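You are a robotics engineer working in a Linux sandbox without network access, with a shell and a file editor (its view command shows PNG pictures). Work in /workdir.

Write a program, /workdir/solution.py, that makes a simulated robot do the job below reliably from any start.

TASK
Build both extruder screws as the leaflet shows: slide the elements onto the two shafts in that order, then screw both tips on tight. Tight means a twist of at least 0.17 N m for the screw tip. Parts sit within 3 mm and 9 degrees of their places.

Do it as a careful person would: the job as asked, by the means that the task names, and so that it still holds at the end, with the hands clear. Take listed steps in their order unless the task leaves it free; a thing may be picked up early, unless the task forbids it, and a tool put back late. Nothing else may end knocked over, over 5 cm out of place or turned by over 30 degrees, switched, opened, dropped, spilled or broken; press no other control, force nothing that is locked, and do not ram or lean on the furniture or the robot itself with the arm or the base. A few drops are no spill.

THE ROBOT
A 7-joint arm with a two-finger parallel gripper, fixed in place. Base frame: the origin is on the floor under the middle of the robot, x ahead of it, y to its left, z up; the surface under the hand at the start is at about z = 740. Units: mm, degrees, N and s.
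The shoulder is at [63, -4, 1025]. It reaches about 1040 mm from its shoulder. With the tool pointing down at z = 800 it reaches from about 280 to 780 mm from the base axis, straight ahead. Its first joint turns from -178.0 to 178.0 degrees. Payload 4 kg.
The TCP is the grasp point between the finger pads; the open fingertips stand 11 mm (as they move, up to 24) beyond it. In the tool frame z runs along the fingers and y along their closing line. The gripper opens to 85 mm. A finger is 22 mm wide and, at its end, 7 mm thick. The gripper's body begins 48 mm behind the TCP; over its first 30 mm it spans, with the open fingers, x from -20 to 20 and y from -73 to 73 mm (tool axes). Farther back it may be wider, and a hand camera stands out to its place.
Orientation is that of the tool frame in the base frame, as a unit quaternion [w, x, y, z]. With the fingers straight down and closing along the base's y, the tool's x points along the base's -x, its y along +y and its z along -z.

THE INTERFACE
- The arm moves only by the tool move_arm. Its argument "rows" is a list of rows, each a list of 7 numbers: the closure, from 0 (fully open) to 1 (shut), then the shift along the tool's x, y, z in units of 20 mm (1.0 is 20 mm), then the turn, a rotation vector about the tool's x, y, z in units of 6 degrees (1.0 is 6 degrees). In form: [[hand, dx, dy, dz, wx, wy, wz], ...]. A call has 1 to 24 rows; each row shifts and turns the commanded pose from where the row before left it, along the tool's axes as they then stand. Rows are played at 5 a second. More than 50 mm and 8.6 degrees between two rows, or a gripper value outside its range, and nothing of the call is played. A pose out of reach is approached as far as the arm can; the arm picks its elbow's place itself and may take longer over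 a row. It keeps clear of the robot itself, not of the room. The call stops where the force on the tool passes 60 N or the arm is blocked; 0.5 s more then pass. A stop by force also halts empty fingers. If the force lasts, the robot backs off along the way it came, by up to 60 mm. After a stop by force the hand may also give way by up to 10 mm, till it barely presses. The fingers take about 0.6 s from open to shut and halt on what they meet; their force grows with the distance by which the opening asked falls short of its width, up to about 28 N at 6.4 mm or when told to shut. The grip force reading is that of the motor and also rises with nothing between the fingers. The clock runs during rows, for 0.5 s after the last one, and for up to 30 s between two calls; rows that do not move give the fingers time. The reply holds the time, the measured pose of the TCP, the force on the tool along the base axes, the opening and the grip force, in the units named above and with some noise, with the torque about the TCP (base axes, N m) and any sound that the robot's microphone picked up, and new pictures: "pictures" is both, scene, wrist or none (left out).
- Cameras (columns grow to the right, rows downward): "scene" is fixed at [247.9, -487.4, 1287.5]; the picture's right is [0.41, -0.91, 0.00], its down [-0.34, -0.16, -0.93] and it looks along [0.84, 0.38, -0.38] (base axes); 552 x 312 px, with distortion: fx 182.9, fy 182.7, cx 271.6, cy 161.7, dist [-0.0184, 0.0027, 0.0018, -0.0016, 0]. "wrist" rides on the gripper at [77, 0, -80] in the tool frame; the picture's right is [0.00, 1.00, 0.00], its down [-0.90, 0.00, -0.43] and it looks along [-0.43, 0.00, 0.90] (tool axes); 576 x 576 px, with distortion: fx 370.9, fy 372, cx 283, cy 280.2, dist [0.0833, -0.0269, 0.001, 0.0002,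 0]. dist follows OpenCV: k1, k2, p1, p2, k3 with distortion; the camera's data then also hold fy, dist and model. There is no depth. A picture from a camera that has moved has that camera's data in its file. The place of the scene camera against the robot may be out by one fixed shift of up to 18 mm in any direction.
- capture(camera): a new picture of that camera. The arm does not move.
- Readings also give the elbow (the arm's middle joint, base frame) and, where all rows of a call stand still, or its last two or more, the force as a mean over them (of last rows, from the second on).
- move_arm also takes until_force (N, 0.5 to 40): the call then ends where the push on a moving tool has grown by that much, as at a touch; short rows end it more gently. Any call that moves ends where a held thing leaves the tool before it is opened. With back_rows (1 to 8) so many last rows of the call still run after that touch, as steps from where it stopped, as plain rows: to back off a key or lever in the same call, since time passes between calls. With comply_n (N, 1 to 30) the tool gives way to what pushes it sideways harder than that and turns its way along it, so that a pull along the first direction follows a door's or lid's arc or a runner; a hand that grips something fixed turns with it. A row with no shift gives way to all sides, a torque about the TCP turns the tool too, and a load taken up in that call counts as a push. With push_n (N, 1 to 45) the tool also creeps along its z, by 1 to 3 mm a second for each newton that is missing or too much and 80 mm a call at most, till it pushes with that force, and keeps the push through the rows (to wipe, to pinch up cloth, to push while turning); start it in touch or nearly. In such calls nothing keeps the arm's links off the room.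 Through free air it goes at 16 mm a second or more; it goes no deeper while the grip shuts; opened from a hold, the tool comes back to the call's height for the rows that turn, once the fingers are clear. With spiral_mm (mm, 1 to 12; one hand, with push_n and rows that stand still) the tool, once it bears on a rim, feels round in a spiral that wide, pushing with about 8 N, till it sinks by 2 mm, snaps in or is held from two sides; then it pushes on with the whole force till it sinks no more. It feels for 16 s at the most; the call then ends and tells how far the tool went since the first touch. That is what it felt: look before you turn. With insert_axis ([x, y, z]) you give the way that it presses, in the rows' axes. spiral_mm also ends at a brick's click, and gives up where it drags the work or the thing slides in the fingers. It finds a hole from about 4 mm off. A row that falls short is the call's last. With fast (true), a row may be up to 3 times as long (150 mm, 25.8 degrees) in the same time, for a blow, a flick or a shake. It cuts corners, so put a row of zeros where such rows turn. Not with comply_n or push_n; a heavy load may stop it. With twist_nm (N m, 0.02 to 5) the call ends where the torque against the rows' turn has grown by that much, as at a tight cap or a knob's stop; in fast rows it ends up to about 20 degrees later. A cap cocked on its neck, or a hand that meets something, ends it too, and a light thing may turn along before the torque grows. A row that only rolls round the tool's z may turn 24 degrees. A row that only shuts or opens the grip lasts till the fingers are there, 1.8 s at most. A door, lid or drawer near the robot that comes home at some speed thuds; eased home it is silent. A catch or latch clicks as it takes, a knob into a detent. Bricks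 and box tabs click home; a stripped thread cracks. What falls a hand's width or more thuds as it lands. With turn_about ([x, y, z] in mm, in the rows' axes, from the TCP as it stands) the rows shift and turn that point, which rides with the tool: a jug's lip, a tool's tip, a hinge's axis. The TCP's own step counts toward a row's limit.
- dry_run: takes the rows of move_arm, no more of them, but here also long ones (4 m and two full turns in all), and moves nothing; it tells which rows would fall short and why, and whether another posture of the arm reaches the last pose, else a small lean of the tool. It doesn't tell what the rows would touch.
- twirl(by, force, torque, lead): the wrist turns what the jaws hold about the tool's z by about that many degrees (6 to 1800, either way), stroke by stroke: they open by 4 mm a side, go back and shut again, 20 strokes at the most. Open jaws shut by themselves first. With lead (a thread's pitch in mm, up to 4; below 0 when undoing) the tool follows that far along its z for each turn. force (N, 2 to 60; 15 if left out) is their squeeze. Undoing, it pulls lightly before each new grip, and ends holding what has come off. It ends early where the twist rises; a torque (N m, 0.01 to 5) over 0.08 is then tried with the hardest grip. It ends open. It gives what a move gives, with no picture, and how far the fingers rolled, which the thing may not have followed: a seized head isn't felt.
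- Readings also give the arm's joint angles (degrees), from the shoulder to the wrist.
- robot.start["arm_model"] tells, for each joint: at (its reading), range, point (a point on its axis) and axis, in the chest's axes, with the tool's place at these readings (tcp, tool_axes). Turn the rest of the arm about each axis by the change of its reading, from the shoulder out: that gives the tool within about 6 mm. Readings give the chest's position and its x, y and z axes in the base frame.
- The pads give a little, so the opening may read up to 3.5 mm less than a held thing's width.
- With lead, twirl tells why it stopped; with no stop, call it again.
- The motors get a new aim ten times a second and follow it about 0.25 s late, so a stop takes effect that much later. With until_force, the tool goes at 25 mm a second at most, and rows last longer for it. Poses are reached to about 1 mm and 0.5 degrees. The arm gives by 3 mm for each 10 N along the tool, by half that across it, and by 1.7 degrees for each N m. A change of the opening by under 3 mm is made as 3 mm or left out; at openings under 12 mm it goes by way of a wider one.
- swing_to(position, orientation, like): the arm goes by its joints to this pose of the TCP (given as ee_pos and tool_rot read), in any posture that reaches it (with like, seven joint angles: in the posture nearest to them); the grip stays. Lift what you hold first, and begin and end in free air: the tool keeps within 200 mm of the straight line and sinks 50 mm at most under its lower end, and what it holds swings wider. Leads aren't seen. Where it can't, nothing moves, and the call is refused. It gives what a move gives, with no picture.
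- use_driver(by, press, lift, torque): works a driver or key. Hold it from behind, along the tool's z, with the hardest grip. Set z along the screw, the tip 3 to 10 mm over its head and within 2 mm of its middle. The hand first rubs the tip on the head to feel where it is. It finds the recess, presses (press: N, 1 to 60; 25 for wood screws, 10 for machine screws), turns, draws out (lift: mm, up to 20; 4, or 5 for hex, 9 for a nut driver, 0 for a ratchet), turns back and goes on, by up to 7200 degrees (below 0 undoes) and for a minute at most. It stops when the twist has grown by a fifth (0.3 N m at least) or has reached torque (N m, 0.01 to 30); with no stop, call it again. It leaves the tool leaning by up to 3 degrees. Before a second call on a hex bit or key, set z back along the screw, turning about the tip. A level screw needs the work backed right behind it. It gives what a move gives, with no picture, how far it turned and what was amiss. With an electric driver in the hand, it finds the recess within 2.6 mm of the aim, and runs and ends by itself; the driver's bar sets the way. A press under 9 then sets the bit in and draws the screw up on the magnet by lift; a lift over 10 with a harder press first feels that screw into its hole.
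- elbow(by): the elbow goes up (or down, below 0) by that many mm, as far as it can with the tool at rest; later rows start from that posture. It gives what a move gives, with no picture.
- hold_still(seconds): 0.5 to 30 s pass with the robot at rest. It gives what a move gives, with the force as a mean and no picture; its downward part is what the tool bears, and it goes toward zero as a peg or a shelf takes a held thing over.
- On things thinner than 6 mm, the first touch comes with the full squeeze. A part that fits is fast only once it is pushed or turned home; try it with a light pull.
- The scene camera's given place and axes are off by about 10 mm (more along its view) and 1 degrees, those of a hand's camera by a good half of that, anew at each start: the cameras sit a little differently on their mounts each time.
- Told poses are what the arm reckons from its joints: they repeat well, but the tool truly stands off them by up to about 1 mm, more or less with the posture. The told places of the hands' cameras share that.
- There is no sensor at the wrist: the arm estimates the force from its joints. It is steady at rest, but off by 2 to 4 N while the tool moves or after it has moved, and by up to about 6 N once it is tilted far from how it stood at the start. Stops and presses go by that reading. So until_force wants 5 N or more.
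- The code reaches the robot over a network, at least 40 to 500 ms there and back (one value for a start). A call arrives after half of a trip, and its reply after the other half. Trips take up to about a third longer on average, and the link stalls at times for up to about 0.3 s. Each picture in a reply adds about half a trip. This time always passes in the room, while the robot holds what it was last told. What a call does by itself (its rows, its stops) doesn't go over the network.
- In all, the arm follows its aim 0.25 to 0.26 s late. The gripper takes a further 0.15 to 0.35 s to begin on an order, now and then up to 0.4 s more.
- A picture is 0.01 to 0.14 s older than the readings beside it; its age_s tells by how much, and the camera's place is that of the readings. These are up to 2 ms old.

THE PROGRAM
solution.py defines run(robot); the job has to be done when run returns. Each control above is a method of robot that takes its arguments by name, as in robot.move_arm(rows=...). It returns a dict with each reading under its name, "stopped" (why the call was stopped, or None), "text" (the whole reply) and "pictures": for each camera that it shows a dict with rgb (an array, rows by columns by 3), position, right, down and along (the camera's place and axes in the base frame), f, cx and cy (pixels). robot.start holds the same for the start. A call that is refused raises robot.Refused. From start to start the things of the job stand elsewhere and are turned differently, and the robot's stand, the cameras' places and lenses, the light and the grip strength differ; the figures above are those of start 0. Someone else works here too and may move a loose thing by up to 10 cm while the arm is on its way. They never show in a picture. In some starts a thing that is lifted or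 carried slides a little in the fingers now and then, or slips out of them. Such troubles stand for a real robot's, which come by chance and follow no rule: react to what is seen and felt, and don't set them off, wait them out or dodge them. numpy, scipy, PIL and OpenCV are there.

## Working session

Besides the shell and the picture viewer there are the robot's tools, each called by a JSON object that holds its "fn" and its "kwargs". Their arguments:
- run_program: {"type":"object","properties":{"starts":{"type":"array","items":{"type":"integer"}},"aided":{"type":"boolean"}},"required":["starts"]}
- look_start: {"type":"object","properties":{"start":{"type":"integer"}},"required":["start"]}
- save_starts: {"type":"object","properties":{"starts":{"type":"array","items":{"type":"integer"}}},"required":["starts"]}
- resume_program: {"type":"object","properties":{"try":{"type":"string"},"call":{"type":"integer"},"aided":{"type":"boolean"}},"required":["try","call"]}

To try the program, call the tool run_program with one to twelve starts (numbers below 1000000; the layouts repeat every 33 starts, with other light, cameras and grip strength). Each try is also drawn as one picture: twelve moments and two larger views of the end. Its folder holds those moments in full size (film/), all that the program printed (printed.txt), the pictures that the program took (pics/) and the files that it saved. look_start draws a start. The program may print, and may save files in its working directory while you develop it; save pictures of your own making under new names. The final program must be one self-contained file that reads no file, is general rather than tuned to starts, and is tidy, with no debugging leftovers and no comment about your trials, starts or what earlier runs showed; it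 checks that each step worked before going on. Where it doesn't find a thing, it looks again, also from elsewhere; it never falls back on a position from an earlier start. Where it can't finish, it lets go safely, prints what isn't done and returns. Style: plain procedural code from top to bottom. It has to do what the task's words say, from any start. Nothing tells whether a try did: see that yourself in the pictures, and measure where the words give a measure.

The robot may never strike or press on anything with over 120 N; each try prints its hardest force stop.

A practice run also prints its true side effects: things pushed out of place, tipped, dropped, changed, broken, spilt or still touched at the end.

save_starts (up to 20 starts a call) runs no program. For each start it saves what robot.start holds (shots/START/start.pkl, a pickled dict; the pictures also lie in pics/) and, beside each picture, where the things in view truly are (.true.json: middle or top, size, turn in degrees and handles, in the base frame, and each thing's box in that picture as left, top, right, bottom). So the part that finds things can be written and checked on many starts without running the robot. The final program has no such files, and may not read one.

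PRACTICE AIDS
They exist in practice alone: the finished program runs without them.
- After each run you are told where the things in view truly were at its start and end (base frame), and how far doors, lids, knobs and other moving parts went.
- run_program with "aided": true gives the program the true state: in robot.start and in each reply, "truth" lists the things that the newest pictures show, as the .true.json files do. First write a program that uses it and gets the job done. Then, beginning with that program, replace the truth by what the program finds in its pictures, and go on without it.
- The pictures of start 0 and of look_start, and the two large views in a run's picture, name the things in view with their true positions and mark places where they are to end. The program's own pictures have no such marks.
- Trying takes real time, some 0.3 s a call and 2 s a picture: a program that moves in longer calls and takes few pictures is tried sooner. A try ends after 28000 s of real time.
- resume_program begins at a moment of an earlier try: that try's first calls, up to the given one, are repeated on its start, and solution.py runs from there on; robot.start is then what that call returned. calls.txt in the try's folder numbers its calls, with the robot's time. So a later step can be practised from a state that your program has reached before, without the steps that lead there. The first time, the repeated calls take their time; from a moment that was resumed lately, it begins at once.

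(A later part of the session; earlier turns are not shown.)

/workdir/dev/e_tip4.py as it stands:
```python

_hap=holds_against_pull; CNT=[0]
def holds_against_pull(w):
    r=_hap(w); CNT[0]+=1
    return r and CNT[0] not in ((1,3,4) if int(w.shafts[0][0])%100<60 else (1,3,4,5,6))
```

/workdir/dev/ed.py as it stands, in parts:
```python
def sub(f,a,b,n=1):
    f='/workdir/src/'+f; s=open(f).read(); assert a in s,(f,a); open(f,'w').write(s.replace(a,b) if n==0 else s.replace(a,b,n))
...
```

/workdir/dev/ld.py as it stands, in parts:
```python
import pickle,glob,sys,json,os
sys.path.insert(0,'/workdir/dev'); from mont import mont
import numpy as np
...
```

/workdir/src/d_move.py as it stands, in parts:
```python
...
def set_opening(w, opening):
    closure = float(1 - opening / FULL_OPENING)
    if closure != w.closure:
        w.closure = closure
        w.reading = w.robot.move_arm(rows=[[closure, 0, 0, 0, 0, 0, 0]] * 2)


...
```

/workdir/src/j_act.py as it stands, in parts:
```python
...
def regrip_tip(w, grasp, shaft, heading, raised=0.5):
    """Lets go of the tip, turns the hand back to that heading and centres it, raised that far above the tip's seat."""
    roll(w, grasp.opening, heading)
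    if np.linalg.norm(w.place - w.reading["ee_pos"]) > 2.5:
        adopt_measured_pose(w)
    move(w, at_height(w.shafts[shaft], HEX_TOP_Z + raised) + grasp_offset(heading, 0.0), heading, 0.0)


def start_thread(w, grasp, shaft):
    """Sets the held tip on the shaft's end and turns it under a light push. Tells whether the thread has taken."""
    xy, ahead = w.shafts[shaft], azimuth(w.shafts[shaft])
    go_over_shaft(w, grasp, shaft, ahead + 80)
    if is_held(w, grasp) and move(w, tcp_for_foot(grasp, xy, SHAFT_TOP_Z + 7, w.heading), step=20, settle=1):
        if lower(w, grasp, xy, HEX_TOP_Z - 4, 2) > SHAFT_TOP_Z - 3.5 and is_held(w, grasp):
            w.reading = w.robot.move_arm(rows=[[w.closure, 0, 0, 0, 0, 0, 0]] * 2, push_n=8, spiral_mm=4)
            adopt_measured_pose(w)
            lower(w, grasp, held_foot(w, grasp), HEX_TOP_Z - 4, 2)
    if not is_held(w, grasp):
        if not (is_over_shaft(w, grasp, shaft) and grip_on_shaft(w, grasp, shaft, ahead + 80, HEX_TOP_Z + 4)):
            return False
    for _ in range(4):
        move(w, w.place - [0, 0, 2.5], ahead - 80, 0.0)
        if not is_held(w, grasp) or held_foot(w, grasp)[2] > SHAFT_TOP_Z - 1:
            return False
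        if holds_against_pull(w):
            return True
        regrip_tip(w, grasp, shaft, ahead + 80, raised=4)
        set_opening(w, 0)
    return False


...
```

```bash
cd /workdir && cat > dev/e1.py <<'EOF'
import sys; sys.path.insert(0,'/workdir/dev')
from ed import *
sub('j_act.py','''    """Sets the held tip on the shaft's end and turns it under a light push. Tells whether the thread has taken."""''',
'''    """Sets the held tip on the shaft's end and turns it till the thread takes. Tells whether it sits on the shaft."""''')
sub('j_act.py','''        if holds_against_pull(w):
            return True
        regrip_tip(w, grasp, shaft, ahead + 80, raised=4)
        set_opening(w, 0)
    return False
''','''        if holds_against_pull(w):
            break
        regrip_tip(w, grasp, shaft, ahead + 80, raised=4)
        set_opening(w, 0)
    return True
''')
EOF
python3 dev/e1.py && dev/mk.sh dev/e_tip4.py; cat src/a_head.py src/b_geo.py src/c_cam.py src/d_move.py src/e_stand.py
```

```text
"""Builds the two extruder screws: threads the elements onto the shafts, then screws the tips on."""
from types import SimpleNamespace

import cv2
import numpy as np
from scipy.ndimage import gaussian_filter1d, maximum_filter1d
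from scipy.optimize import least_squares
from scipy.spatial.transform import Rotation

# The job, as the leaflet shows it: every step is done on both shafts.
ORDER = ["conveying", "kneading", "reverse", "conveying", "mixing", "kneading", "conveying"]
HEIGHT = {"conveying": 26.0, "kneading": 20.0, "reverse": 14.0, "mixing": 16.0, "tip": 28.0}
RADIUS = {"conveying": 14.5, "kneading": 14.5, "reverse": 14.5, "mixing": 14.5, "tip": 12.0}
BORE, BORE_MOUTH = 6.3, 7.2
LEAST_BORE_SCORE = {"conveying": 0.21, "kneading": 0.1, "reverse": 0.18, "mixing": 0.18}
FLIGHT_ANGLE = 22.0
TOP_LOBES = {"kneading": -45.0}
TIGHT = 0.2

# The stand. Its own axes run away from the robot and along the plate to the left.
TABLE_Z, PLATE_Z, SEAT_Z, HEX_TOP_Z, SHAFT_TOP_Z = 740.0, 756.0, 776.0, 924.0, 934.0
PLATE_HALF = np.array([45.0, 95.0])
PLATE_SCREWS = np.array([[-33.0, -83.0], [-33.0, 83.0], [33.0, -83.0], [33.0, 83.0]])
SHAFTS = np.array([[0.0, 45.0], [0.0, -45.0]])
LEAFLET_HALF = 210.0

# The loose parts. One whose sighting has more doubt than SURE is taken to an open place before it is used.
PART_MIDDLE_Z, SAME_PLACE, SURE = 753.0, 20.0, 4.5

# The robot.
SHOULDER = np.array([60.0, 0.0, 1025.0])
UPPER_ARM, FOREARM, WRIST_TO_TCP = 420.8, 314.4, 309.5
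FULL_OPENING = 85.0
TRAVEL_Z, LEAN_Z = 992.0, 900.0
TILTS = {35.0: 0.0, 28.0: 0.6, 43.0: 0.6, 21.0: 2.0, 52.0: 2.0, 12.0: 2.0, 0.0: 0.0, -10.0: 2.0, -20.0: 2.0, -32.0: 2.0}
DETOUR, IMPOSSIBLE = 14.0, 100.0


class Trouble(Exception):
    """A step that could not be done."""


# ---------------------------------------------------------------- geometry

def wrap(angle, period=360.0):
    return (angle + period / 2) % period - period / 2


def direction(angle):
    """Level unit vector(s) at that many degrees from the base's x."""
    a = np.radians(angle)
    return np.stack([np.cos(a), np.sin(a)], -1)


def azimuth(point):
    return np.degrees(np.arctan2(point[1] - SHOULDER[1], point[0] - SHOULDER[0]))


def at_height(xy, z):
    xy = np.asarray(xy, float)
    return np.concatenate([xy[..., :2], np.broadcast_to(z, xy.shape[:-1])[..., None]], -1)


def from_frame(frame, uv):
    """Base x, y of points given in a level frame (x, y, heading)."""
    uv = np.asarray(uv, float)
    return frame[:2] + uv[..., :1] * direction(frame[2]) + uv[..., 1:2] * direction(frame[2] + 90)


def into_frame(frame, xy):
    d = np.asarray(xy, float)[..., :2] - frame[:2]
    return np.stack([d @ direction(frame[2]), d @ direction(frame[2] + 90)], -1)


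def tool_axes(heading, tilt):
    """The tool's axes with its camera side toward heading and the fingers swung that way by tilt."""
    c, s = direction(heading)
    ct, st = direction(tilt)
    return np.array([[c * ct, s, c * st], [s * ct, -c, s * st], [st, 0.0, -ct]])


def measured_axes(reading):
    q = reading["tool_rot"]
    return Rotation.from_quat([q[1], q[2], q[3], q[0]]).as_matrix()


# ---------------------------------------------------------------- the hand's camera

def make_view(picture, reading):
    """A picture with the camera's told place and the state of the hand."""
    u, _, vt = np.linalg.svd(np.array([picture["right"], picture["down"], picture["along"]]).T)
    return SimpleNamespace(
        rgb=np.asarray(picture["rgb"], np.float32), place=np.array(picture["position"], float), axes=u @ vt,
        focal=np.array([picture["f"], picture.get("fy", picture["f"])]),
        middle=np.array([picture["cx"], picture["cy"]]), dist=picture.get("dist", [0.0] * 5),
        tcp=np.array(reading["ee_pos"], float), tool=measured_axes(reading), width=reading["width"])


def take_view(w):
    return make_view(w.robot.capture(camera="wrist")["pictures"]["wrist"], w.reading)


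def camera_pose(view, mount):
    """The camera's place and axes, corrected by how it sits on its mount (shift, then turn)."""
    turn = Rotation.from_rotvec(mount[3:], degrees=True).as_matrix()
    return view.place + view.axes @ mount[:3], view.axes @ turn


def project(view, mount, points):
    """The pixels at which points of the base frame show."""
    place, axes = camera_pose(view, mount)
    q = (points - place) @ axes
    depth = np.maximum(q[..., 2], 1.0)
    x, y = np.clip(q[..., 0] / depth, -1.3, 1.3), np.clip(q[..., 1] / depth, -1.3, 1.3)
    k1, k2, p1, p2, k3 = view.dist
    r2 = x * x + y * y
    gain = 1 + r2 * (k1 + r2 * (k2 + r2 * k3))
    bent = [x * gain + 2 * p1 * x * y + p2 * (r2 + 2 * x * x), y * gain + p1 * (r2 + 2 * y * y) + 2 * p2 * x * y]
    return np.stack(bent, -1) * view.focal + view.middle


def sample(image, pixels):
    pixels = pixels.astype(np.float32)
    return cv2.remap(image, pixels[..., 0], pixels[..., 1], cv2.INTER_LINEAR)


def window(image, offset, size):
    """A square of the image about its middle plus an offset (rows, columns)."""
    middle = (np.array(image.shape) - 1) / 2 + offset
    return cv2.getRectSubPix(image.astype(np.float32, copy=False), (size, size), (float(middle[1]), float(middle[0])))


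def level_grid(middle, z, half, step):
    """Points of a level square; rows run along the base's x and columns along its y."""
    ticks = np.arange(-half, half + step / 2, step)
    return at_height(np.stack(np.meshgrid(middle[0] + ticks, middle[1] + ticks, indexing="ij"), -1), z)


def box_corners(xs, ys, zs):
    return np.array([[x, y, z] for x in xs for y in ys for z in zs], float)


def blot(mask, pixels):
    cv2.fillConvexPoly(mask, cv2.convexHull(np.round(pixels).astype(np.int32)), 0)


def fingertip_z(opening):
    """How far the fingertips stand beyond the TCP."""
    return np.interp(opening, [0, 30, 50, 70, 85], [24.5, 24.0, 22.0, 17.0, 11.0])


def finger_boxes(opening):
    """The two fingers as boxes (x, y and z ranges) in the tool frame."""
    inner, tip = opening / 2, fingertip_z(opening)
    knuckle = np.interp(opening, [0, 47, 85], [62, 67, 74])
    one = [((-11, 11), (inner, inner + 7.5), (tip - 38, tip)),
           ((-8, 8), (inner + 7.5, inner + 14), (tip - 38, tip - 9)),
           ((-19.5, 19.5), (inner - 2, inner + 16), (tip - 60, tip - 38)),
           ((-13.5, 13.5), (inner + 16, inner + 35), (tip - 60, tip - 40)),
           ((-13.5, 13.5), (20, knuckle), (-90, tip - 60))]
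    return one + [(xs, (-ys[1], -ys[0]), zs) for xs, ys, zs in one]


def open_sight(view, mount, margin=3):
    """Mask of the pixels that the robot's own hand does not hide."""
    mask = np.ones(view.rgb.shape[:2], np.float32)
    for box in finger_boxes(view.width) + [((-20, 20), (-40, 40), (-78, -46))]:
        blot(mask, project(view, mount, view.tcp + box_corners(*box) @ view.tool.T))
    return cv2.erode(mask, np.ones((2 * margin + 1,) * 2, np.uint8), borderValue=0)


def table_colour(view):
    """The colour of the bench top, which fills most of the picture's upper half."""
    pixels = view.rgb[:view.rgb.shape[0] // 2:4, ::4].reshape(-1, 3)
    light = pixels.sum(1)
    return np.median(pixels[light > 0.6 * np.percentile(light, 85)], axis=0)


# ---------------------------------------------------------------- moving

def adopt_measured_pose(w):
    """Takes the measured pose as the commanded one, as the robot does after a stop."""
    w.place, w.axes = np.array(w.reading["ee_pos"], float), measured_axes(w.reading)
    heading = np.degrees(np.arctan2(w.axes[0, 1], -w.axes[1, 1]))
    rough = w.reading["joint angles"][6] + azimuth(w.place)
    w.heading = rough + wrap(heading - rough)
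    w.tilt = np.degrees(np.arctan2(w.axes[2, 0], -w.axes[2, 2]))


def follow(w, poses, step, settle, **options):
    """Leads the tool along close-set poses (x, y, z, heading, tilt). Tells whether it got through without a stop.

    A free move that ends with rows at rest leaves the measured pose as the start of the next one.
    """
    change = np.diff(poses, axis=0)
    effort = np.maximum(np.linalg.norm(change[:, :3], axis=1) / step, np.linalg.norm(change[:, 3:], axis=1) / 7.5)
    effort = np.r_[0, np.cumsum(effort + 1e-9)]
    rows, place, axes = [], w.place, w.axes
    for mark in np.linspace(0, effort[-1], int(np.ceil(effort[-1])) + 1)[1:]:
        pose = np.array([np.interp(mark, effort, column) for column in poses.T])
        spin = Rotation.from_matrix(axes.T @ tool_axes(*pose[3:])).as_rotvec(degrees=True)
        rows.append([w.closure, *(axes.T @ (pose[:3] - place) / 20).tolist(), *(spin / 6).tolist()])
        place, axes = pose[:3], tool_axes(*pose[3:])
    rows += [[w.closure, 0, 0, 0, 0, 0, 0]] * settle
    for first in range(0, len(rows), 24):
        w.reading = w.robot.move_arm(rows=rows[first:first + 24], **options)
        if w.reading["stopped"] or "out of reach" in w.reading["text"]:
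            adopt_measured_pose(w)
            return False
    w.place, w.axes, (w.heading, w.tilt) = place, axes, poses[-1, 3:]
    if settle and not options:
        w.place, w.axes = np.array(w.reading["ee_pos"], float), measured_axes(w.reading)
    return True


def move(w, place, heading=None, tilt=None, step=45.0, settle=0, **options):
    """Moves the tool in a straight line."""
    goal = [*place, w.heading if heading is None else heading, w.tilt if tilt is None else tilt]
    return follow(w, np.array([[*w.place, w.heading, w.tilt], goal]), step, settle, **options)


def travel_tilt(tilt):
    return float(np.clip(tilt, 0, 35))


def rise(w):
    """Goes straight up to the travelling height, easing a steep tilt of the hand once it is above the shafts."""
    if w.place[2] < TRAVEL_Z - 3:
        stages = [(w.place[2], w.tilt), (max(w.place[2], LEAN_Z), w.tilt), (TRAVEL_Z, travel_tilt(w.tilt))]
        follow(w, np.array([[*w.place[:2], z, w.heading, tilt] for z, tilt in stages]), 45.0, 0)


def descend(w, place, tilt):
    """Comes down from the travelling height to a place in free air."""
    stages = [[*w.place, w.heading, w.tilt], [*place[:2], LEAN_Z, w.heading, tilt], [*place, w.heading, tilt]]
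    return follow(w, np.array(stages), 45.0, 2)


def travel(w, place, heading, tilt):
    """Goes round the robot, above everything on the bench, with the wrist neither too near nor too far."""
    rise(w)
    if abs(w.reading["joint angles"][4]) > 110:
        move(w, at_height(w.place, TRAVEL_Z + 80))
        swing(w, at_height(SHOULDER[:2] + 480 * direction(azimuth(w.place)), TRAVEL_Z + 80), azimuth(w.place), 0.0)
    if abs(w.reading["joint angles"][2]) > 55:
        w.reading = w.robot.elbow(by=300)
    ends = [[np.linalg.norm(p[:2] - SHOULDER[:2]), azimuth(p), p[2], h, t]
            for p, h, t in ((w.place, w.heading, w.tilt), (place, heading, tilt))]
    out, around, z, headings, tilts = np.linspace(*ends, 60).T
    along, aside = WRIST_TO_TCP * np.sin(np.radians(tilts)) * direction(headings - around).T
    wrist = np.hypot(out - along, aside)
    wrist = np.clip(wrist, min(330, wrist[0], wrist[-1]), max(650, wrist[0], wrist[-1]))
    xy = SHOULDER[:2] + direction(around) * (along + np.sqrt(np.maximum(wrist ** 2 - aside ** 2, 0)))[:, None]
    return follow(w, np.column_stack([xy, z, headings, tilts]), 45.0, 1)


def set_opening(w, opening):
    closure = float(1 - opening / FULL_OPENING)
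    if closure != w.closure:
        w.closure = closure
        w.reading = w.robot.move_arm(rows=[[closure, 0, 0, 0, 0, 0, 0]] * 2)


def roll(w, opening, heading):
    """Sets the opening, then turns the upright hand briskly about its own axis."""
    w.closure = float(1 - opening / FULL_OPENING)
    count = max(1, int(np.ceil(abs(heading - w.heading) / 22)))
    rows = [[w.closure, 0, 0, 0, 0, 0, float(w.heading - heading) / count / 6]] * count
    w.reading = w.robot.move_arm(rows=[[w.closure, 0, 0, 0, 0, 0, 0]] * 2 + rows)
    w.heading, w.axes = heading, tool_axes(heading, 0.0)
    if w.reading["stopped"]:
        adopt_measured_pose(w)


def swing(w, place, heading, tilt):
    """Goes by the joints to a pose in free air, ending with the elbow up."""
    q = Rotation.from_matrix(tool_axes(heading, tilt)).as_quat()
    toward = azimuth(place - WRIST_TO_TCP * tool_axes(heading, tilt)[:, 2])
    try:
        w.reading = w.robot.swing_to(position=place.tolist(), orientation=np.roll(q, 1).tolist(),
                                     like=[float(toward), 15, 0, 80, 0, 85 - float(tilt), float(heading - toward)])
    except w.robot.Refused:
        return
    adopt_measured_pose(w)


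def tcp_for_camera(w, camera_place, heading, tilt):
    return camera_place - tool_axes(heading, tilt) @ w.camera_in_tool


def look_from_above(w, target, heading=None, height=420.0, by_joints=False):
    """A view with a point of the bench in the middle of the part that the fingers leave free."""
    out = np.linalg.norm(target[:2] - SHOULDER[:2])
    camera = SHOULDER[:2] + direction(azimuth(target)) * np.clip(out, 470, 620)
    heading = azimuth(target) if heading is None else heading
    tilt = 9.5 + np.degrees(np.arctan2((target[:2] - camera) @ direction(heading), height))
    place = tcp_for_camera(w, at_height(camera, TABLE_Z + height), heading, tilt)
    if by_joints:
        swing(w, place, heading, tilt)
    travel(w, place, heading, tilt)
    return take_view(w)


def look_along(w, target, heading, tilt, above_axis):
    """A view with the target that many degrees above the camera's axis."""
    slant = np.radians(tilt - 25.5 + above_axis)
    place = tcp_for_camera(w, target, heading, tilt)
    place += np.r_[-np.tan(slant) * direction(heading), 1.0] * (TRAVEL_Z - place[2])
    travel(w, place, heading, tilt)
    return take_view(w)


# ---------------------------------------------------------------- the stand

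def teal_mask(rgb, white):
    r, g, b = np.moveaxis(cv2.GaussianBlur(rgb, (0, 0), 1.0) / white + 0.02, -1, 0)
    return ((r < 0.92 * g) & (b > 0.85 * g) & (b < 1.25 * g) & (g > 0.12)).astype(np.uint8)


def spot_plate(w, view):
    """The level frame of the largest teal patch that could be the plate, and whether it is all in view."""
    place, axes = camera_pose(view, w.mount)
    grid = level_grid(place + axes[:, 2] * (PLATE_Z - place[2]) / axes[2, 2], PLATE_Z, 600, 2.0)
    teal = teal_mask(sample(view.rgb, project(view, w.mount, grid)), table_colour(view))
    teal = cv2.morphologyEx(teal, cv2.MORPH_OPEN, np.ones((3, 3), np.uint8))
    teal = cv2.morphologyEx(teal, cv2.MORPH_CLOSE, np.ones((15, 15), np.uint8))
    count, labels = cv2.connectedComponents(teal)
    patches = [grid[labels == i][:, :2] for i in range(1, count)]
    patches = [p for p in patches if 500 < len(p) < 7000]
    if not patches:
        return None, False
    nearest = min(patches, key=lambda p: np.linalg.norm(p.mean(0) - SHOULDER[:2]))
    middle, size, angle = cv2.minAreaRect(nearest.astype(np.float32))
    heading = angle if size[0] < size[1] else angle + 90
    heading = azimuth(middle) + wrap(heading - azimuth(middle), 180)
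    whole = np.all(np.abs(np.sort(size) - 2 * PLATE_HALF - 6) < 20)
    return np.array([*middle, heading]), whole


def peak(scores):
    """Row, column (to a fraction of a cell) and value of the highest score; None if it lies on the border."""
    i, j = np.unravel_index(np.argmax(scores), scores.shape)
    if not (0 < i < scores.shape[0] - 1 and 0 < j < scores.shape[1] - 1):
        return None
    fraction = [(a - c) / (2 * (a + c - 2 * b) - 1e-9) for a, b, c in (scores[i - 1:i + 2, j], scores[i, j - 1:j + 2])]
    return np.array([i, j]) + fraction, scores[i, j]


def find_plate_screws(w, view, reach):
    """Pixels of the plate's corner screws that show within reach (mm) of where they are expected."""
    step, found = 0.4, {}
    rim = np.linalg.norm(level_grid((0, 0), 0, 6.0, step), axis=-1)
    template = np.clip(4.5 - rim, 0, 1).astype(np.float32)
    sight = open_sight(view, w.mount)
    for index, screw in enumerate(from_frame(w.stand, PLATE_SCREWS)):
        grid = level_grid(screw, PLATE_Z + 1, 6.0 + reach, step)
        pixels = project(view, w.mount, grid)
        patch = sample(view.rgb, pixels)
        redness = (patch[..., 0] - patch[..., 1]) / (patch.sum(-1) + 10)
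        best = peak(cv2.matchTemplate(redness, template, cv2.TM_CCOEFF_NORMED))
        if best is not None and best[1] > 0.75 and sample(sight, pixels).min() > 0.5:
            found[index] = project(view, w.mount, at_height(screw + best[0] * step - reach, PLATE_Z + 1))
    return found


def fit_stand(w, views, reach):
    """Fits the stand's place and the camera's seat on its mount to the plate's screws in all views."""
    sightings = [(view, find_plate_screws(w, view, reach)) for view in views]
    sightings = [(view, list(found), np.array(list(found.values()))) for view, found in sightings if len(found) > 1]
    if not sightings:
        return 0

    def misfit(x):
        screws = at_height(from_frame(x[6:9], PLATE_SCREWS), PLATE_Z + 1 + x[9])
        errors = [(project(view, x[:6], screws[which]) - pixels).ravel() for view, which, pixels in sightings]
        return np.concatenate(errors + [x[:3] / 12, x[3:6] / 1.5, x[9:] / 2])

    fit = least_squares(misfit, np.r_[w.mount, w.stand, 0.0], loss="soft_l1", f_scale=0.7)
    w.mount, w.stand = fit.x[:6], fit.x[6:9]
    return int(np.sum(np.abs(fit.fun[:-7]).reshape(-1, 2).max(1) < 2))
```

{"fn": "run_program", "kwargs": {"starts": [355,351]}}

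```text
start 355: the program ran to its end; ended at 913 s after 449 calls; force stops 0; side effects: none; picture: runs/048_start355/film.png
truly, at the start (base frame, mm): conveying element middle [493.0, -120.0, 753.0], turned 110.0 degrees; kneading block middle [743.0, -27.0, 750.0], turned -62.0 degrees; reverse element middle [655.0, -25.0, 747.0], turned -161.0 degrees; conveying element middle [434.0, -11.0, 753.0], turned 29.0 degrees; mixing element middle [721.0, 112.0, 748.0], turned -167.0 degrees; kneading block middle [486.0, 92.0, 750.0], turned 3.0 degrees; conveying element middle [510.0, 12.0, 753.0], turned 96.0 degrees; conveying element middle [682.0, -179.0, 753.0], turned 143.0 degrees; kneading block middle [648.0, -272.0, 750.0], turned 10.0 degrees; reverse element middle [700.0, -271.0, 747.0], turned 141.0 degrees; conveying element middle [744.0, 47.0, 753.0], turned 121.0 degrees; mixing element middle [809.0, -229.0, 748.0], turned 93.0 degrees; kneading block middle [609.0, -363.0, 750.0], turned -165.0 degrees; conveying element middle [590.0, -221.0, 753.0], turned 95.0 degrees; screw tip middle [675.0, 195.0, 754.0], turned 43.0 degrees; screw tip middle [672.0, -103.0, 754.0], turned 16.0 degrees
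truly, at the end (base frame, mm): conveying element middle [590.0, -45.0, 849.0], turned 87.0 degrees; kneading block middle [590.0, 45.0, 812.0], turned -91.0 degrees; reverse element middle [590.0, -45.0, 829.0], turned -91.0 degrees; conveying element middle [590.0, 45.0, 911.0], turned -96.0 degrees; mixing element middle [590.0, 45.0, 870.0], turned 86.0 degrees; kneading block middle [590.0, -45.0, 888.0], turned 86.0 degrees; conveying element middle [590.0, -45.0, 911.0], turned 85.0 degrees; conveying element middle [590.0, 45.0, 849.0], turned 87.0 degrees; kneading block middle [590.0, -45.0, 812.0], turned 89.0 degrees; reverse element middle [590.0, 45.0, 829.0], turned 88.0 degrees; conveying element middle [590.0, 45.0, 789.0], turned 89.0 degrees; mixing element middle [590.0, -45.0, 870.0], turned 147.0 degrees; kneading block middle [590.0, 45.0, 888.0], turned -94.0 degrees; conveying element middle [590.0, -45.0, 789.0], turned 89.0 degrees; screw tip middle [590.0, -45.0, 938.0], turned 84.0 degrees; screw tip middle [590.0, 45.0, 938.0], turned 95.0 degrees
Both screws are built and their tips are tight.

start 351: the program ran to its end; ended at 944 s after 444 calls; force stops 0; side effects: none; picture: runs/048_start351/film.png
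truly, at the start (base frame, mm): conveying element middle [487.0, 607.0, 753.0], turned 29.0 degrees; kneading block middle [384.0, 282.0, 750.0], turned 173.0 degrees; reverse element middle [652.0, 402.0, 747.0], turned 5.0 degrees; conveying element middle [459.0, 294.0, 753.0], turned 138.0 degrees; mixing element middle [626.0, 567.0, 748.0], turned 158.0 degrees; kneading block middle [632.0, 499.0, 750.0], turned 23.0 degrees; conveying element middle [414.0, 447.0, 753.0], turned 69.0 degrees; conveying element middle [512.0, 47.0, 753.0], turned 64.0 degrees; kneading block middle [702.0, -24.0, 750.0], turned -44.0 degrees; reverse element middle [669.0, 167.0, 747.0], turned 102.0 degrees; conveying element middle [584.0, -16.0, 753.0], turned -78.0 degrees; mixing element middle [450.0, -64.0, 748.0], turned 118.0 degrees; kneading block middle [480.0, 220.0, 750.0], turned 120.0 degrees; conveying element middle [719.0, 229.0, 753.0], turned -28.0 degrees; screw tip middle [733.0, 374.0, 754.0], turned -138.0 degrees; screw tip middle [375.0, 96.0, 754.0], turned 88.0 degrees
truly, at the end (base frame, mm): conveying element middle [590.0, 295.0, 911.0], turned 85.0 degrees; kneading block middle [590.0, 205.0, 888.0], turned -95.0 degrees; reverse element middle [590.0, 295.0, 829.0], turned -92.0 degrees; conveying element middle [590.0, 295.0, 849.0], turned 87.0 degrees; mixing element middle [590.0, 205.0, 870.0], turned 146.0 degrees; kneading block middle [590.0, 295.0, 888.0], turned -94.0 degrees; conveying element middle [590.0, 205.0, 789.0], turned 89.0 degrees; conveying element middle [590.0, 205.0, 849.0], turned 87.0 degrees; kneading block middle [590.0, 295.0, 812.0], turned -91.0 degrees; reverse element middle [590.0, 205.0, 829.0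], turned 87.0 degrees; conveying element middle [590.0, 205.0, 911.0], turned -96.0 degrees; mixing element middle [590.0, 295.0, 870.0], turned 27.0 degrees; kneading block middle [590.0, 205.0, 812.0], turned 89.0 degrees; conveying element middle [590.0, 295.0, 789.0], turned -91.0 degrees; screw tip middle [590.0, 205.0, 938.0], turned -107.0 degrees; screw tip middle [590.0, 295.0, 938.0], turned 168.0 degrees
Both screws are built and their tips are tight.
```

```bash
cd /workdir && cat src/f_parts.py src/i_survey.py
```

```text
# ---------------------------------------------------------------- the leaflet and the loose parts

def find_leaflet(w, views):
    """The level frame at the middle of the leaflet's foot, behind the stand; None if none shows."""
    us, vs = np.arange(100.0, 400.0), np.arange(-380.0, 381.0, 4.0)
    best = (0.0, None)
    shades = [np.log(v.rgb.sum(-1) + 10) for v in views]
    sights = [bench_sight(w, v) for v in views]
    for turn in np.arange(-12.0, 12.1, 1.0):
        frame = w.stand + [0, 0, turn]
        points = at_height(from_frame(frame, np.stack(np.meshgrid(us, vs, indexing="ij"), -1)), TABLE_Z)
        total, weight = 0.0, 0.01
        for view, shade, sight in zip(views, shades, sights):
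            pixels = project(view, w.mount, points)
            seen = cv2.erode(sample(sight, pixels), np.ones((9, 1), np.uint8))
            total = total + seen * np.gradient(cv2.GaussianBlur(sample(shade, pixels), (3, 5), 1.0), axis=0)
            weight = weight + seen
        edge = np.clip(np.abs(total / weight) / 0.02, 0, 1)
        line = cv2.blur(edge, (int(2 * LEAFLET_HALF / 4), 1), borderType=cv2.BORDER_CONSTANT)
        rows = np.flatnonzero(line.max(1) > 0.7)
        if len(rows):
            row = rows[0] + np.argmax(line[rows[0]:rows[0] + 4].max(1))
            foot = np.array([*from_frame(frame, [us[row], vs[np.argmax(line[row])]]), frame[2]])
            score = line[row].max() + (us[-1] - into_frame(w.stand, foot)[0]) / 100
            best = max(best, (score, foot), key=lambda pair: pair[0])
    return best[1]


def column_outline(middle, radius, low, high):
    ring = middle + radius * direction(np.arange(0, 360, 30))
    return np.vstack([at_height(ring, low), at_height(ring, high)])


def plate_sight(w, view):
    """Mask of the pixels that neither the hand nor the shafts fill."""
    mask = open_sight(view, w.mount)
    for shaft, top in zip(from_frame(w.stand, SHAFTS), w.stack_top):
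        for column in (column_outline(shaft, 19, PLATE_Z, top), column_outline(shaft, 10, top, SHAFT_TOP_Z + 2)):
            blot(mask, outline_in_view(view, w.mount, column))
    return mask


def bench_sight(w, view):
    """Mask of the pixels that neither the hand, the stand nor the leaflet fills."""
    mask = plate_sight(w, view)
    solids = [(w.stand, box_corners(*[(-half - 1, half + 1) for half in PLATE_HALF], (TABLE_Z, PLATE_Z)))]
    if w.leaflet is not None:
        sheet = [[u, side * (LEAFLET_HALF + 6), z] for u, z in ((-4, TABLE_Z), (185, 1006)) for side in (-1, 1)]
        solids.append((w.leaflet, np.array(sheet)))
    for frame, corners in solids:
        blot(mask, outline_in_view(view, w.mount, at_height(from_frame(frame, corners), corners[:, 2])))
    return mask


def outline_in_view(view, mount, corners):
    """Pixels whose hull covers the part of a convex solid that lies in the camera's field."""
    share = np.linspace(0, 1, 25)[:, None, None, None]
    points = (corners[:, None] * share + corners[None] * (1 - share)).reshape(-1, 3)
    place, axes = camera_pose(view, mount)
    q = (points - place) @ axes
    inside = np.abs(q[:, :2]).max(1) < 1.3 * q[:, 2]
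    return project(view, mount, points[inside]) if inside.any() else np.full((1, 2), -9.0)


def disc(inner, outer, step):
    rim = np.linalg.norm(level_grid((0, 0), 0, outer, step), axis=-1)
    kernel = ((rim >= inner) & (rim <= outer)).astype(np.float32)
    return kernel / kernel.sum()


def round_brush(radius):
    return (disc(0, radius, 1.0) > 0).astype(np.uint8)


def colour_masks(relative):
    """Which pixels have each kind's colour; relative holds colours as multiples of the bench's."""
    r, g, b = np.moveaxis(relative, -1, 0)
    warm = r > 1.3 * b
    return {"reverse": b > 1.5 * r, "mixing": warm & (g > 0.67 * r), "tip": (r > 1.6 * b) & (g <= 0.67 * r),
            "kneading": ~warm & (b < 1.5 * r) & (r > 0.8 * g) & (g < 0.5)}


def find_bore(w, view, xy):
    """The middle of the dark hole in the top face of a conveying element near xy, or None if none shows."""
    step = 0.75
    grid = level_grid(xy, TABLE_Z + HEIGHT["conveying"], 24, step)
    shade = np.log(sample(view.rgb, project(view, w.mount, grid)).sum(-1) + 20)
    quarters = np.array_split(direction(np.arange(0, 360, 15)), 4)
    rims = [np.mean([window(shade, 9 * d / step, 33) for d in quarter], axis=0) for quarter in quarters]
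    hole = window(cv2.filter2D(shade, -1, disc(0, 6, step)), np.zeros(2), 33)
    best = peak(np.min(rims, axis=0) + np.mean(rims, axis=0) - 2 * hole)
    return xy + (best[0] - 16) * step if best and best[1] > 1.0 else None


def identify(w, view, sight, xy, ground):
    """Kind and middle of the part near xy; ground is the bench's colour there.

    The middle is None where the look is not clear: steel with no bore in view, or a patch too long for a part.
    """
    grid = level_grid(xy, TABLE_Z + 10, 60, 1.0)
    pixels, points = project(view, w.mount, grid), grid[..., :2]
    relative = cv2.GaussianBlur(sample(view.rgb, pixels), (0, 0), 0.75) / ground + 0.03
    seen, near = sample(sight, pixels) > 0.99, np.linalg.norm(points - xy, axis=-1) < 22
    masks = {kind: (mask & seen).astype(np.uint8) for kind, mask in colour_masks(relative).items()}
    kind = max(("reverse", "mixing", "tip"), key=lambda kind: masks[kind][near].sum())
    if masks[kind][near].sum() < 110:
        # Shaded steel is dark too, but over less of its area and not bluish like a kneading block.
        dark = relative[near & (cv2.morphologyEx(masks["kneading"], cv2.MORPH_OPEN, round_brush(5)) > 0)]
        bluish = dark[:, 2].sum() / dark[:, 0].sum() - 1 if len(dark) > 100 else 0.0
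        kind = "kneading" if len(dark) + 4000 * bluish > 350 else "conveying"
    if kind == "conveying":
        return kind, find_bore(w, view, xy)
    _, labels = cv2.connectedComponents(masks[kind])
    patch = labels == np.argmax(np.bincount(labels[near & (labels > 0)]))
    length = max(cv2.minAreaRect(points[patch].astype(np.float32))[1])
    if length > 100:
        return kind, None
    hull = cv2.moments(cv2.convexHull((points[patch & (near | (length < 44))] - xy).astype(np.float32)))
    middle = xy + np.array([hull["m10"], hull["m01"]]) / max(hull["m00"], 1)
    place, _ = camera_pose(view, w.mount)
    return kind, middle + (place[:2] - middle) * (min(HEIGHT[kind], 20) / 2 - 10) / (place[2] - TABLE_Z - 10)


def new_part(kind, xy, doubt=5.0, askew=False):
    """A loose part. Once inspected it stands (with a yaw), lies on its side (with its axis's heading) or is askew.

    top points from its foot to its top, where that is known; failed lists the grasps that did not get it.
    """
    return SimpleNamespace(kind=kind, xy=xy, doubt=doubt, yaw=None, certainty=0.0, axis=None, askew=askew,
                           top=np.zeros(3), failed=[])


def ground_z(w, xy):
    return PLATE_Z if np.all(np.abs(into_frame(w.stand, xy)) < PLATE_HALF) else TABLE_Z


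def in_work_area(w, points):
    u, v = np.moveaxis(into_frame(w.stand, points), -1, 0)
    return (np.abs(u) < 380) & (np.abs(v) < 560) & (np.linalg.norm(points[..., :2] - SHOULDER[:2], axis=-1) > 200)


def bench_map(w, view, sight, step):
    """A view as seen from straight above: its points, which are seen, which are busy and the ground's colour."""
    place, _ = camera_pose(view, w.mount)
    height, white = place[2] - PART_MIDDLE_Z, table_colour(view)
    grid = level_grid(place, PART_MIDDLE_Z, step * round(0.9 * height / step), step)
    pixels = project(view, w.mount, grid)
    seen = sample(sight, pixels) > 0.99
    rgb = sample(cv2.GaussianBlur(view.rgb, (0, 0), max(0.6, 220 / height)), pixels)
    filled = np.where(seen[..., None], rgb, white)[::2, ::2].astype(np.uint8)
    ground = cv2.resize(cv2.medianBlur(filled, 27), rgb.shape[1::-1]).astype(np.float32) + 1
    tint, relative = np.log(ground / white), np.log((rgb + 2) / ground)
    is_bench = (np.ptp(tint, axis=-1) < 0.15) & (tint.mean(-1) > -0.7)
    slope = np.hypot(*np.gradient(np.log(rgb.mean(-1) + 8))) / step
    busy = (slope > 0.035) | (np.abs(relative.mean(-1)) > 0.33) | (np.ptp(relative, axis=-1) > 0.25) | ~is_bench
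    busy = cv2.morphologyEx((busy & seen).astype(np.float32), cv2.MORPH_CLOSE, round_brush(3 / step))
    slant = np.linalg.norm(grid[..., :2] - place[:2], axis=-1) / height
    return SimpleNamespace(points=grid[..., :2], pixels=pixels, seen=seen, busy=busy * seen, ground=ground,
                           doubt=height / 400 + 2 * slant, usable=is_bench & (slant < 0.8) & in_work_area(w, grid))


def spot_strays(w, view, kind):
    """Places on the plate or at the leaflet's foot where a part of that kind seems to lie."""
    place, _ = camera_pose(view, w.mount)
    sight, white, found = plate_sight(w, view), table_colour(view), []
    zones = [(w.stand, PLATE_HALF - 2, PLATE_Z)]
    if w.leaflet is not None and kind != "conveying":
        zones.append((w.leaflet, (24, LEAFLET_HALF + 20), PART_MIDDLE_Z))
    for frame, halves, z in zones:
        points = from_frame(frame, np.stack(np.meshgrid(*[np.arange(-h, h + 1.0) for h in halves], indexing="ij"), -1))
        pixels = project(view, w.mount, at_height(points, z))
        rgb = sample(view.rgb, pixels)
        odd = (teal_mask(rgb, white) == 0) & colour_masks(rgb / white + 0.03).get(kind, True)
        odd = (odd & (sample(sight, pixels) > 0.99)).astype(np.uint8)
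        for operation, radius in ((cv2.MORPH_CLOSE, 2), (cv2.MORPH_OPEN, 7 if kind == "conveying" else 3)):
            odd = cv2.morphologyEx(odd, operation, round_brush(radius))
        count, labels = cv2.connectedComponents(odd)
        middles = [points[labels == i].mean(0) for i in range(1, count) if 250 < np.sum(labels == i) < 1600]
        found += [xy + (place[:2] - xy) * (ground_z(w, xy) + 13 - z) / (place[2] - z) for xy in middles]
    return found


def spot_parts(w, view, least_seen):
    """The parts of which a view shows at least that share, and a test for places where it shows bare bench."""
    step, sight = 1.5, bench_sight(w, view)
    bench = bench_map(w, view, sight, step)

    def shares(mask):
        rings = [disc(0, 10.5, step), disc(0, 18, step), disc(25.5, 33, step)]
        mask = mask.astype(np.float32)
        return np.array([cv2.filter2D(mask, -1, ring, borderType=cv2.BORDER_CONSTANT) for ring in rings])

    seen, parts = shares(bench.seen), []
    bare = (seen[0] > 0.8) & (shares(bench.busy)[0] < 0.3 * seen[0])
    inland = np.abs(into_frame(w.stand, bench.points)[..., 0]) < 220
    # The second round finds parts that touch others, and takes only those that show clearly.
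    for first_round, most_around in ((True, 0.3), (False, np.where(inland, 0.5, 0.3))):
        core, body, around = shares(bench.busy * sample(sight, bench.pixels)) / (seen + 1e-3)
        score = core * seen[0] + body * seen[1] - around
        tops = score == cv2.dilate(score, np.ones((21, 21), np.uint8))
        tops &= (core > 0.75) & (body > 0.42) & (around < most_around)
        for i, j in zip(*np.nonzero(tops & bench.usable & (seen[1] > least_seen) & (seen[2] > 0.4))):
            kind, xy = identify(w, view, sight, bench.points[i, j], bench.ground[i, j])
            doubt = bench.doubt[i, j] + 25 * (1 - seen[1, i, j])
            if xy is None and kind == "conveying" and first_round and seen[1, i, j] > 0.8:
                xy, doubt = bench.points[i, j], doubt + 2
            if xy is not None and all(np.linalg.norm(xy - part.xy) > SAME_PLACE for part in parts):
                parts.append(new_part(kind, xy, doubt))
                blot(sight, project(view, w.mount, column_outline(xy, 15, TABLE_Z, TABLE_Z + HEIGHT[kind])))

    def is_bare(xy):
        i, j = np.round((xy - bench.points[0, 0]) / step).astype(int)
        return 0 <= min(i, j) and max(i, j) < len(bare) and bare[i, j]

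    return parts, is_bare


# ---------------------------------------------------------------- looking round

def update_map(w, view, least_seen=0.8):
    """Enters what a view shows into the list of loose parts."""
    found, is_bare = spot_parts(w, view, least_seen)
    w.parts = [part for part in w.parts if not is_bare(part.xy)]
    for new in found:
        w.parts.sort(key=lambda part: np.linalg.norm(part.xy - new.xy))
        matches = sum(np.linalg.norm(part.xy - new.xy) < SAME_PLACE for part in w.parts)
        if not matches:
            w.parts.append(new)
            continue
        del w.parts[1:matches]
        known = w.parts[0]
        if new.doubt < 1.25 * known.doubt:
            known.kind, known.xy, known.doubt = new.kind, new.xy, new.doubt
        elif new.kind != known.kind:
            known.doubt += 0.5


def forget(w, part):
    w.parts = [other for other in w.parts if other is not part]


def find_stand(w, first_view):
    """Looks for the stand until it is seen whole from above, and returns that view."""
    guess, _ = spot_plate(w, first_view)
    targets = [SHOULDER[:2] + 560 * direction(angle) for angle in (0, 35, 70, -35, -70)]
    while guess is not None or targets:
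        for _ in range(3):
            view = look_from_above(w, targets.pop(0) if guess is None else guess[:2], by_joints=True)
            guess, whole = spot_plate(w, view)
            if whole:
                w.stand = guess
                if fit_stand(w, [view], 12) >= 3:
                    return view
            if guess is None:
                break
        guess = None
    raise Trouble("the stand with the shafts was not found")


def survey(w, first_view):
    """Measures the stand and the camera's seat, and finds the leaflet and the parts."""
    views = [find_stand(w, first_view)]
    for uv in [(-140, 0), (-140, 260), (130, 260), (130, 0), (130, -260), (-140, -260)]:
        views.append(look_from_above(w, from_frame(w.stand, uv)))
    for turn, tilt, above_axis in [(-80, 25, 10), (-40, 0, 15), (0, 10, -5), (40, 0, 15), (80, 25, 10)]:
        views.append(look_along(w, at_height(w.stand, PLATE_Z), w.stand[2] + turn, tilt, above_axis))
    if min([fit_stand(w, views, reach) for reach in (12, 4, 3)][1:]) < 12:
        raise Trouble("the stand could not be measured")
    w.shafts, w.leaflet = from_frame(w.stand, SHAFTS), find_leaflet(w, views)
    for view in views:
        update_map(w, view)


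def search_places(w):
    """Places from which the whole bench can be seen, each with the hand's heading."""
    ahead = azimuth(w.stand)
    places = [SHOULDER[:2] + out * direction(angle) for out, apart in ((400, 36), (700, 20))
              for angle in ahead + np.arange(-(72 // apart), 72 // apart + 1) * apart]
    places += list(from_frame(w.stand, [(-90, 0), (100, 0), (0, 140), (0, -140)]))
    return [(place, azimuth(place) + turn) for place in places
            for turn in (0, 45 * np.sign(ahead - azimuth(place) + 0.1))]


def search(w, kind, place, heading):
    """Looks keenly for a part that is missed: also for half-hidden ones and for strays."""
    view = look_from_above(w, place, heading)
    for xy in spot_strays(w, view, kind):
        if all(np.linalg.norm(xy - part.xy) > SAME_PLACE for part in w.parts):
            w.parts.append(new_part(kind, xy, askew=True))
    update_map(w, view, least_seen=0.55)


def shows_again(w, view, part):
    """Whether a part that could not be measured is at least seen; its place is then taken from this view."""
    places = spot_strays(w, view, part.kind) + [seen.xy for seen in spot_parts(w, view, 0.55)[0]]
    xy = next((xy for xy in places if np.linalg.norm(xy - part.xy) < SAME_PLACE), None)
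    if xy is not None:
        part.xy = xy
    return xy is not None or ground_z(w, part.xy) > TABLE_Z


def look_at_shafts(w):
    """A slanted view of both shafts, always from the same place."""
    rise(w)
    set_opening(w, 42)
    side = 55 if azimuth(w.stand) < w.stand[2] else -55
    return look_along(w, at_height(w.stand, 880), azimuth(w.stand) + side, 35, 12)
```

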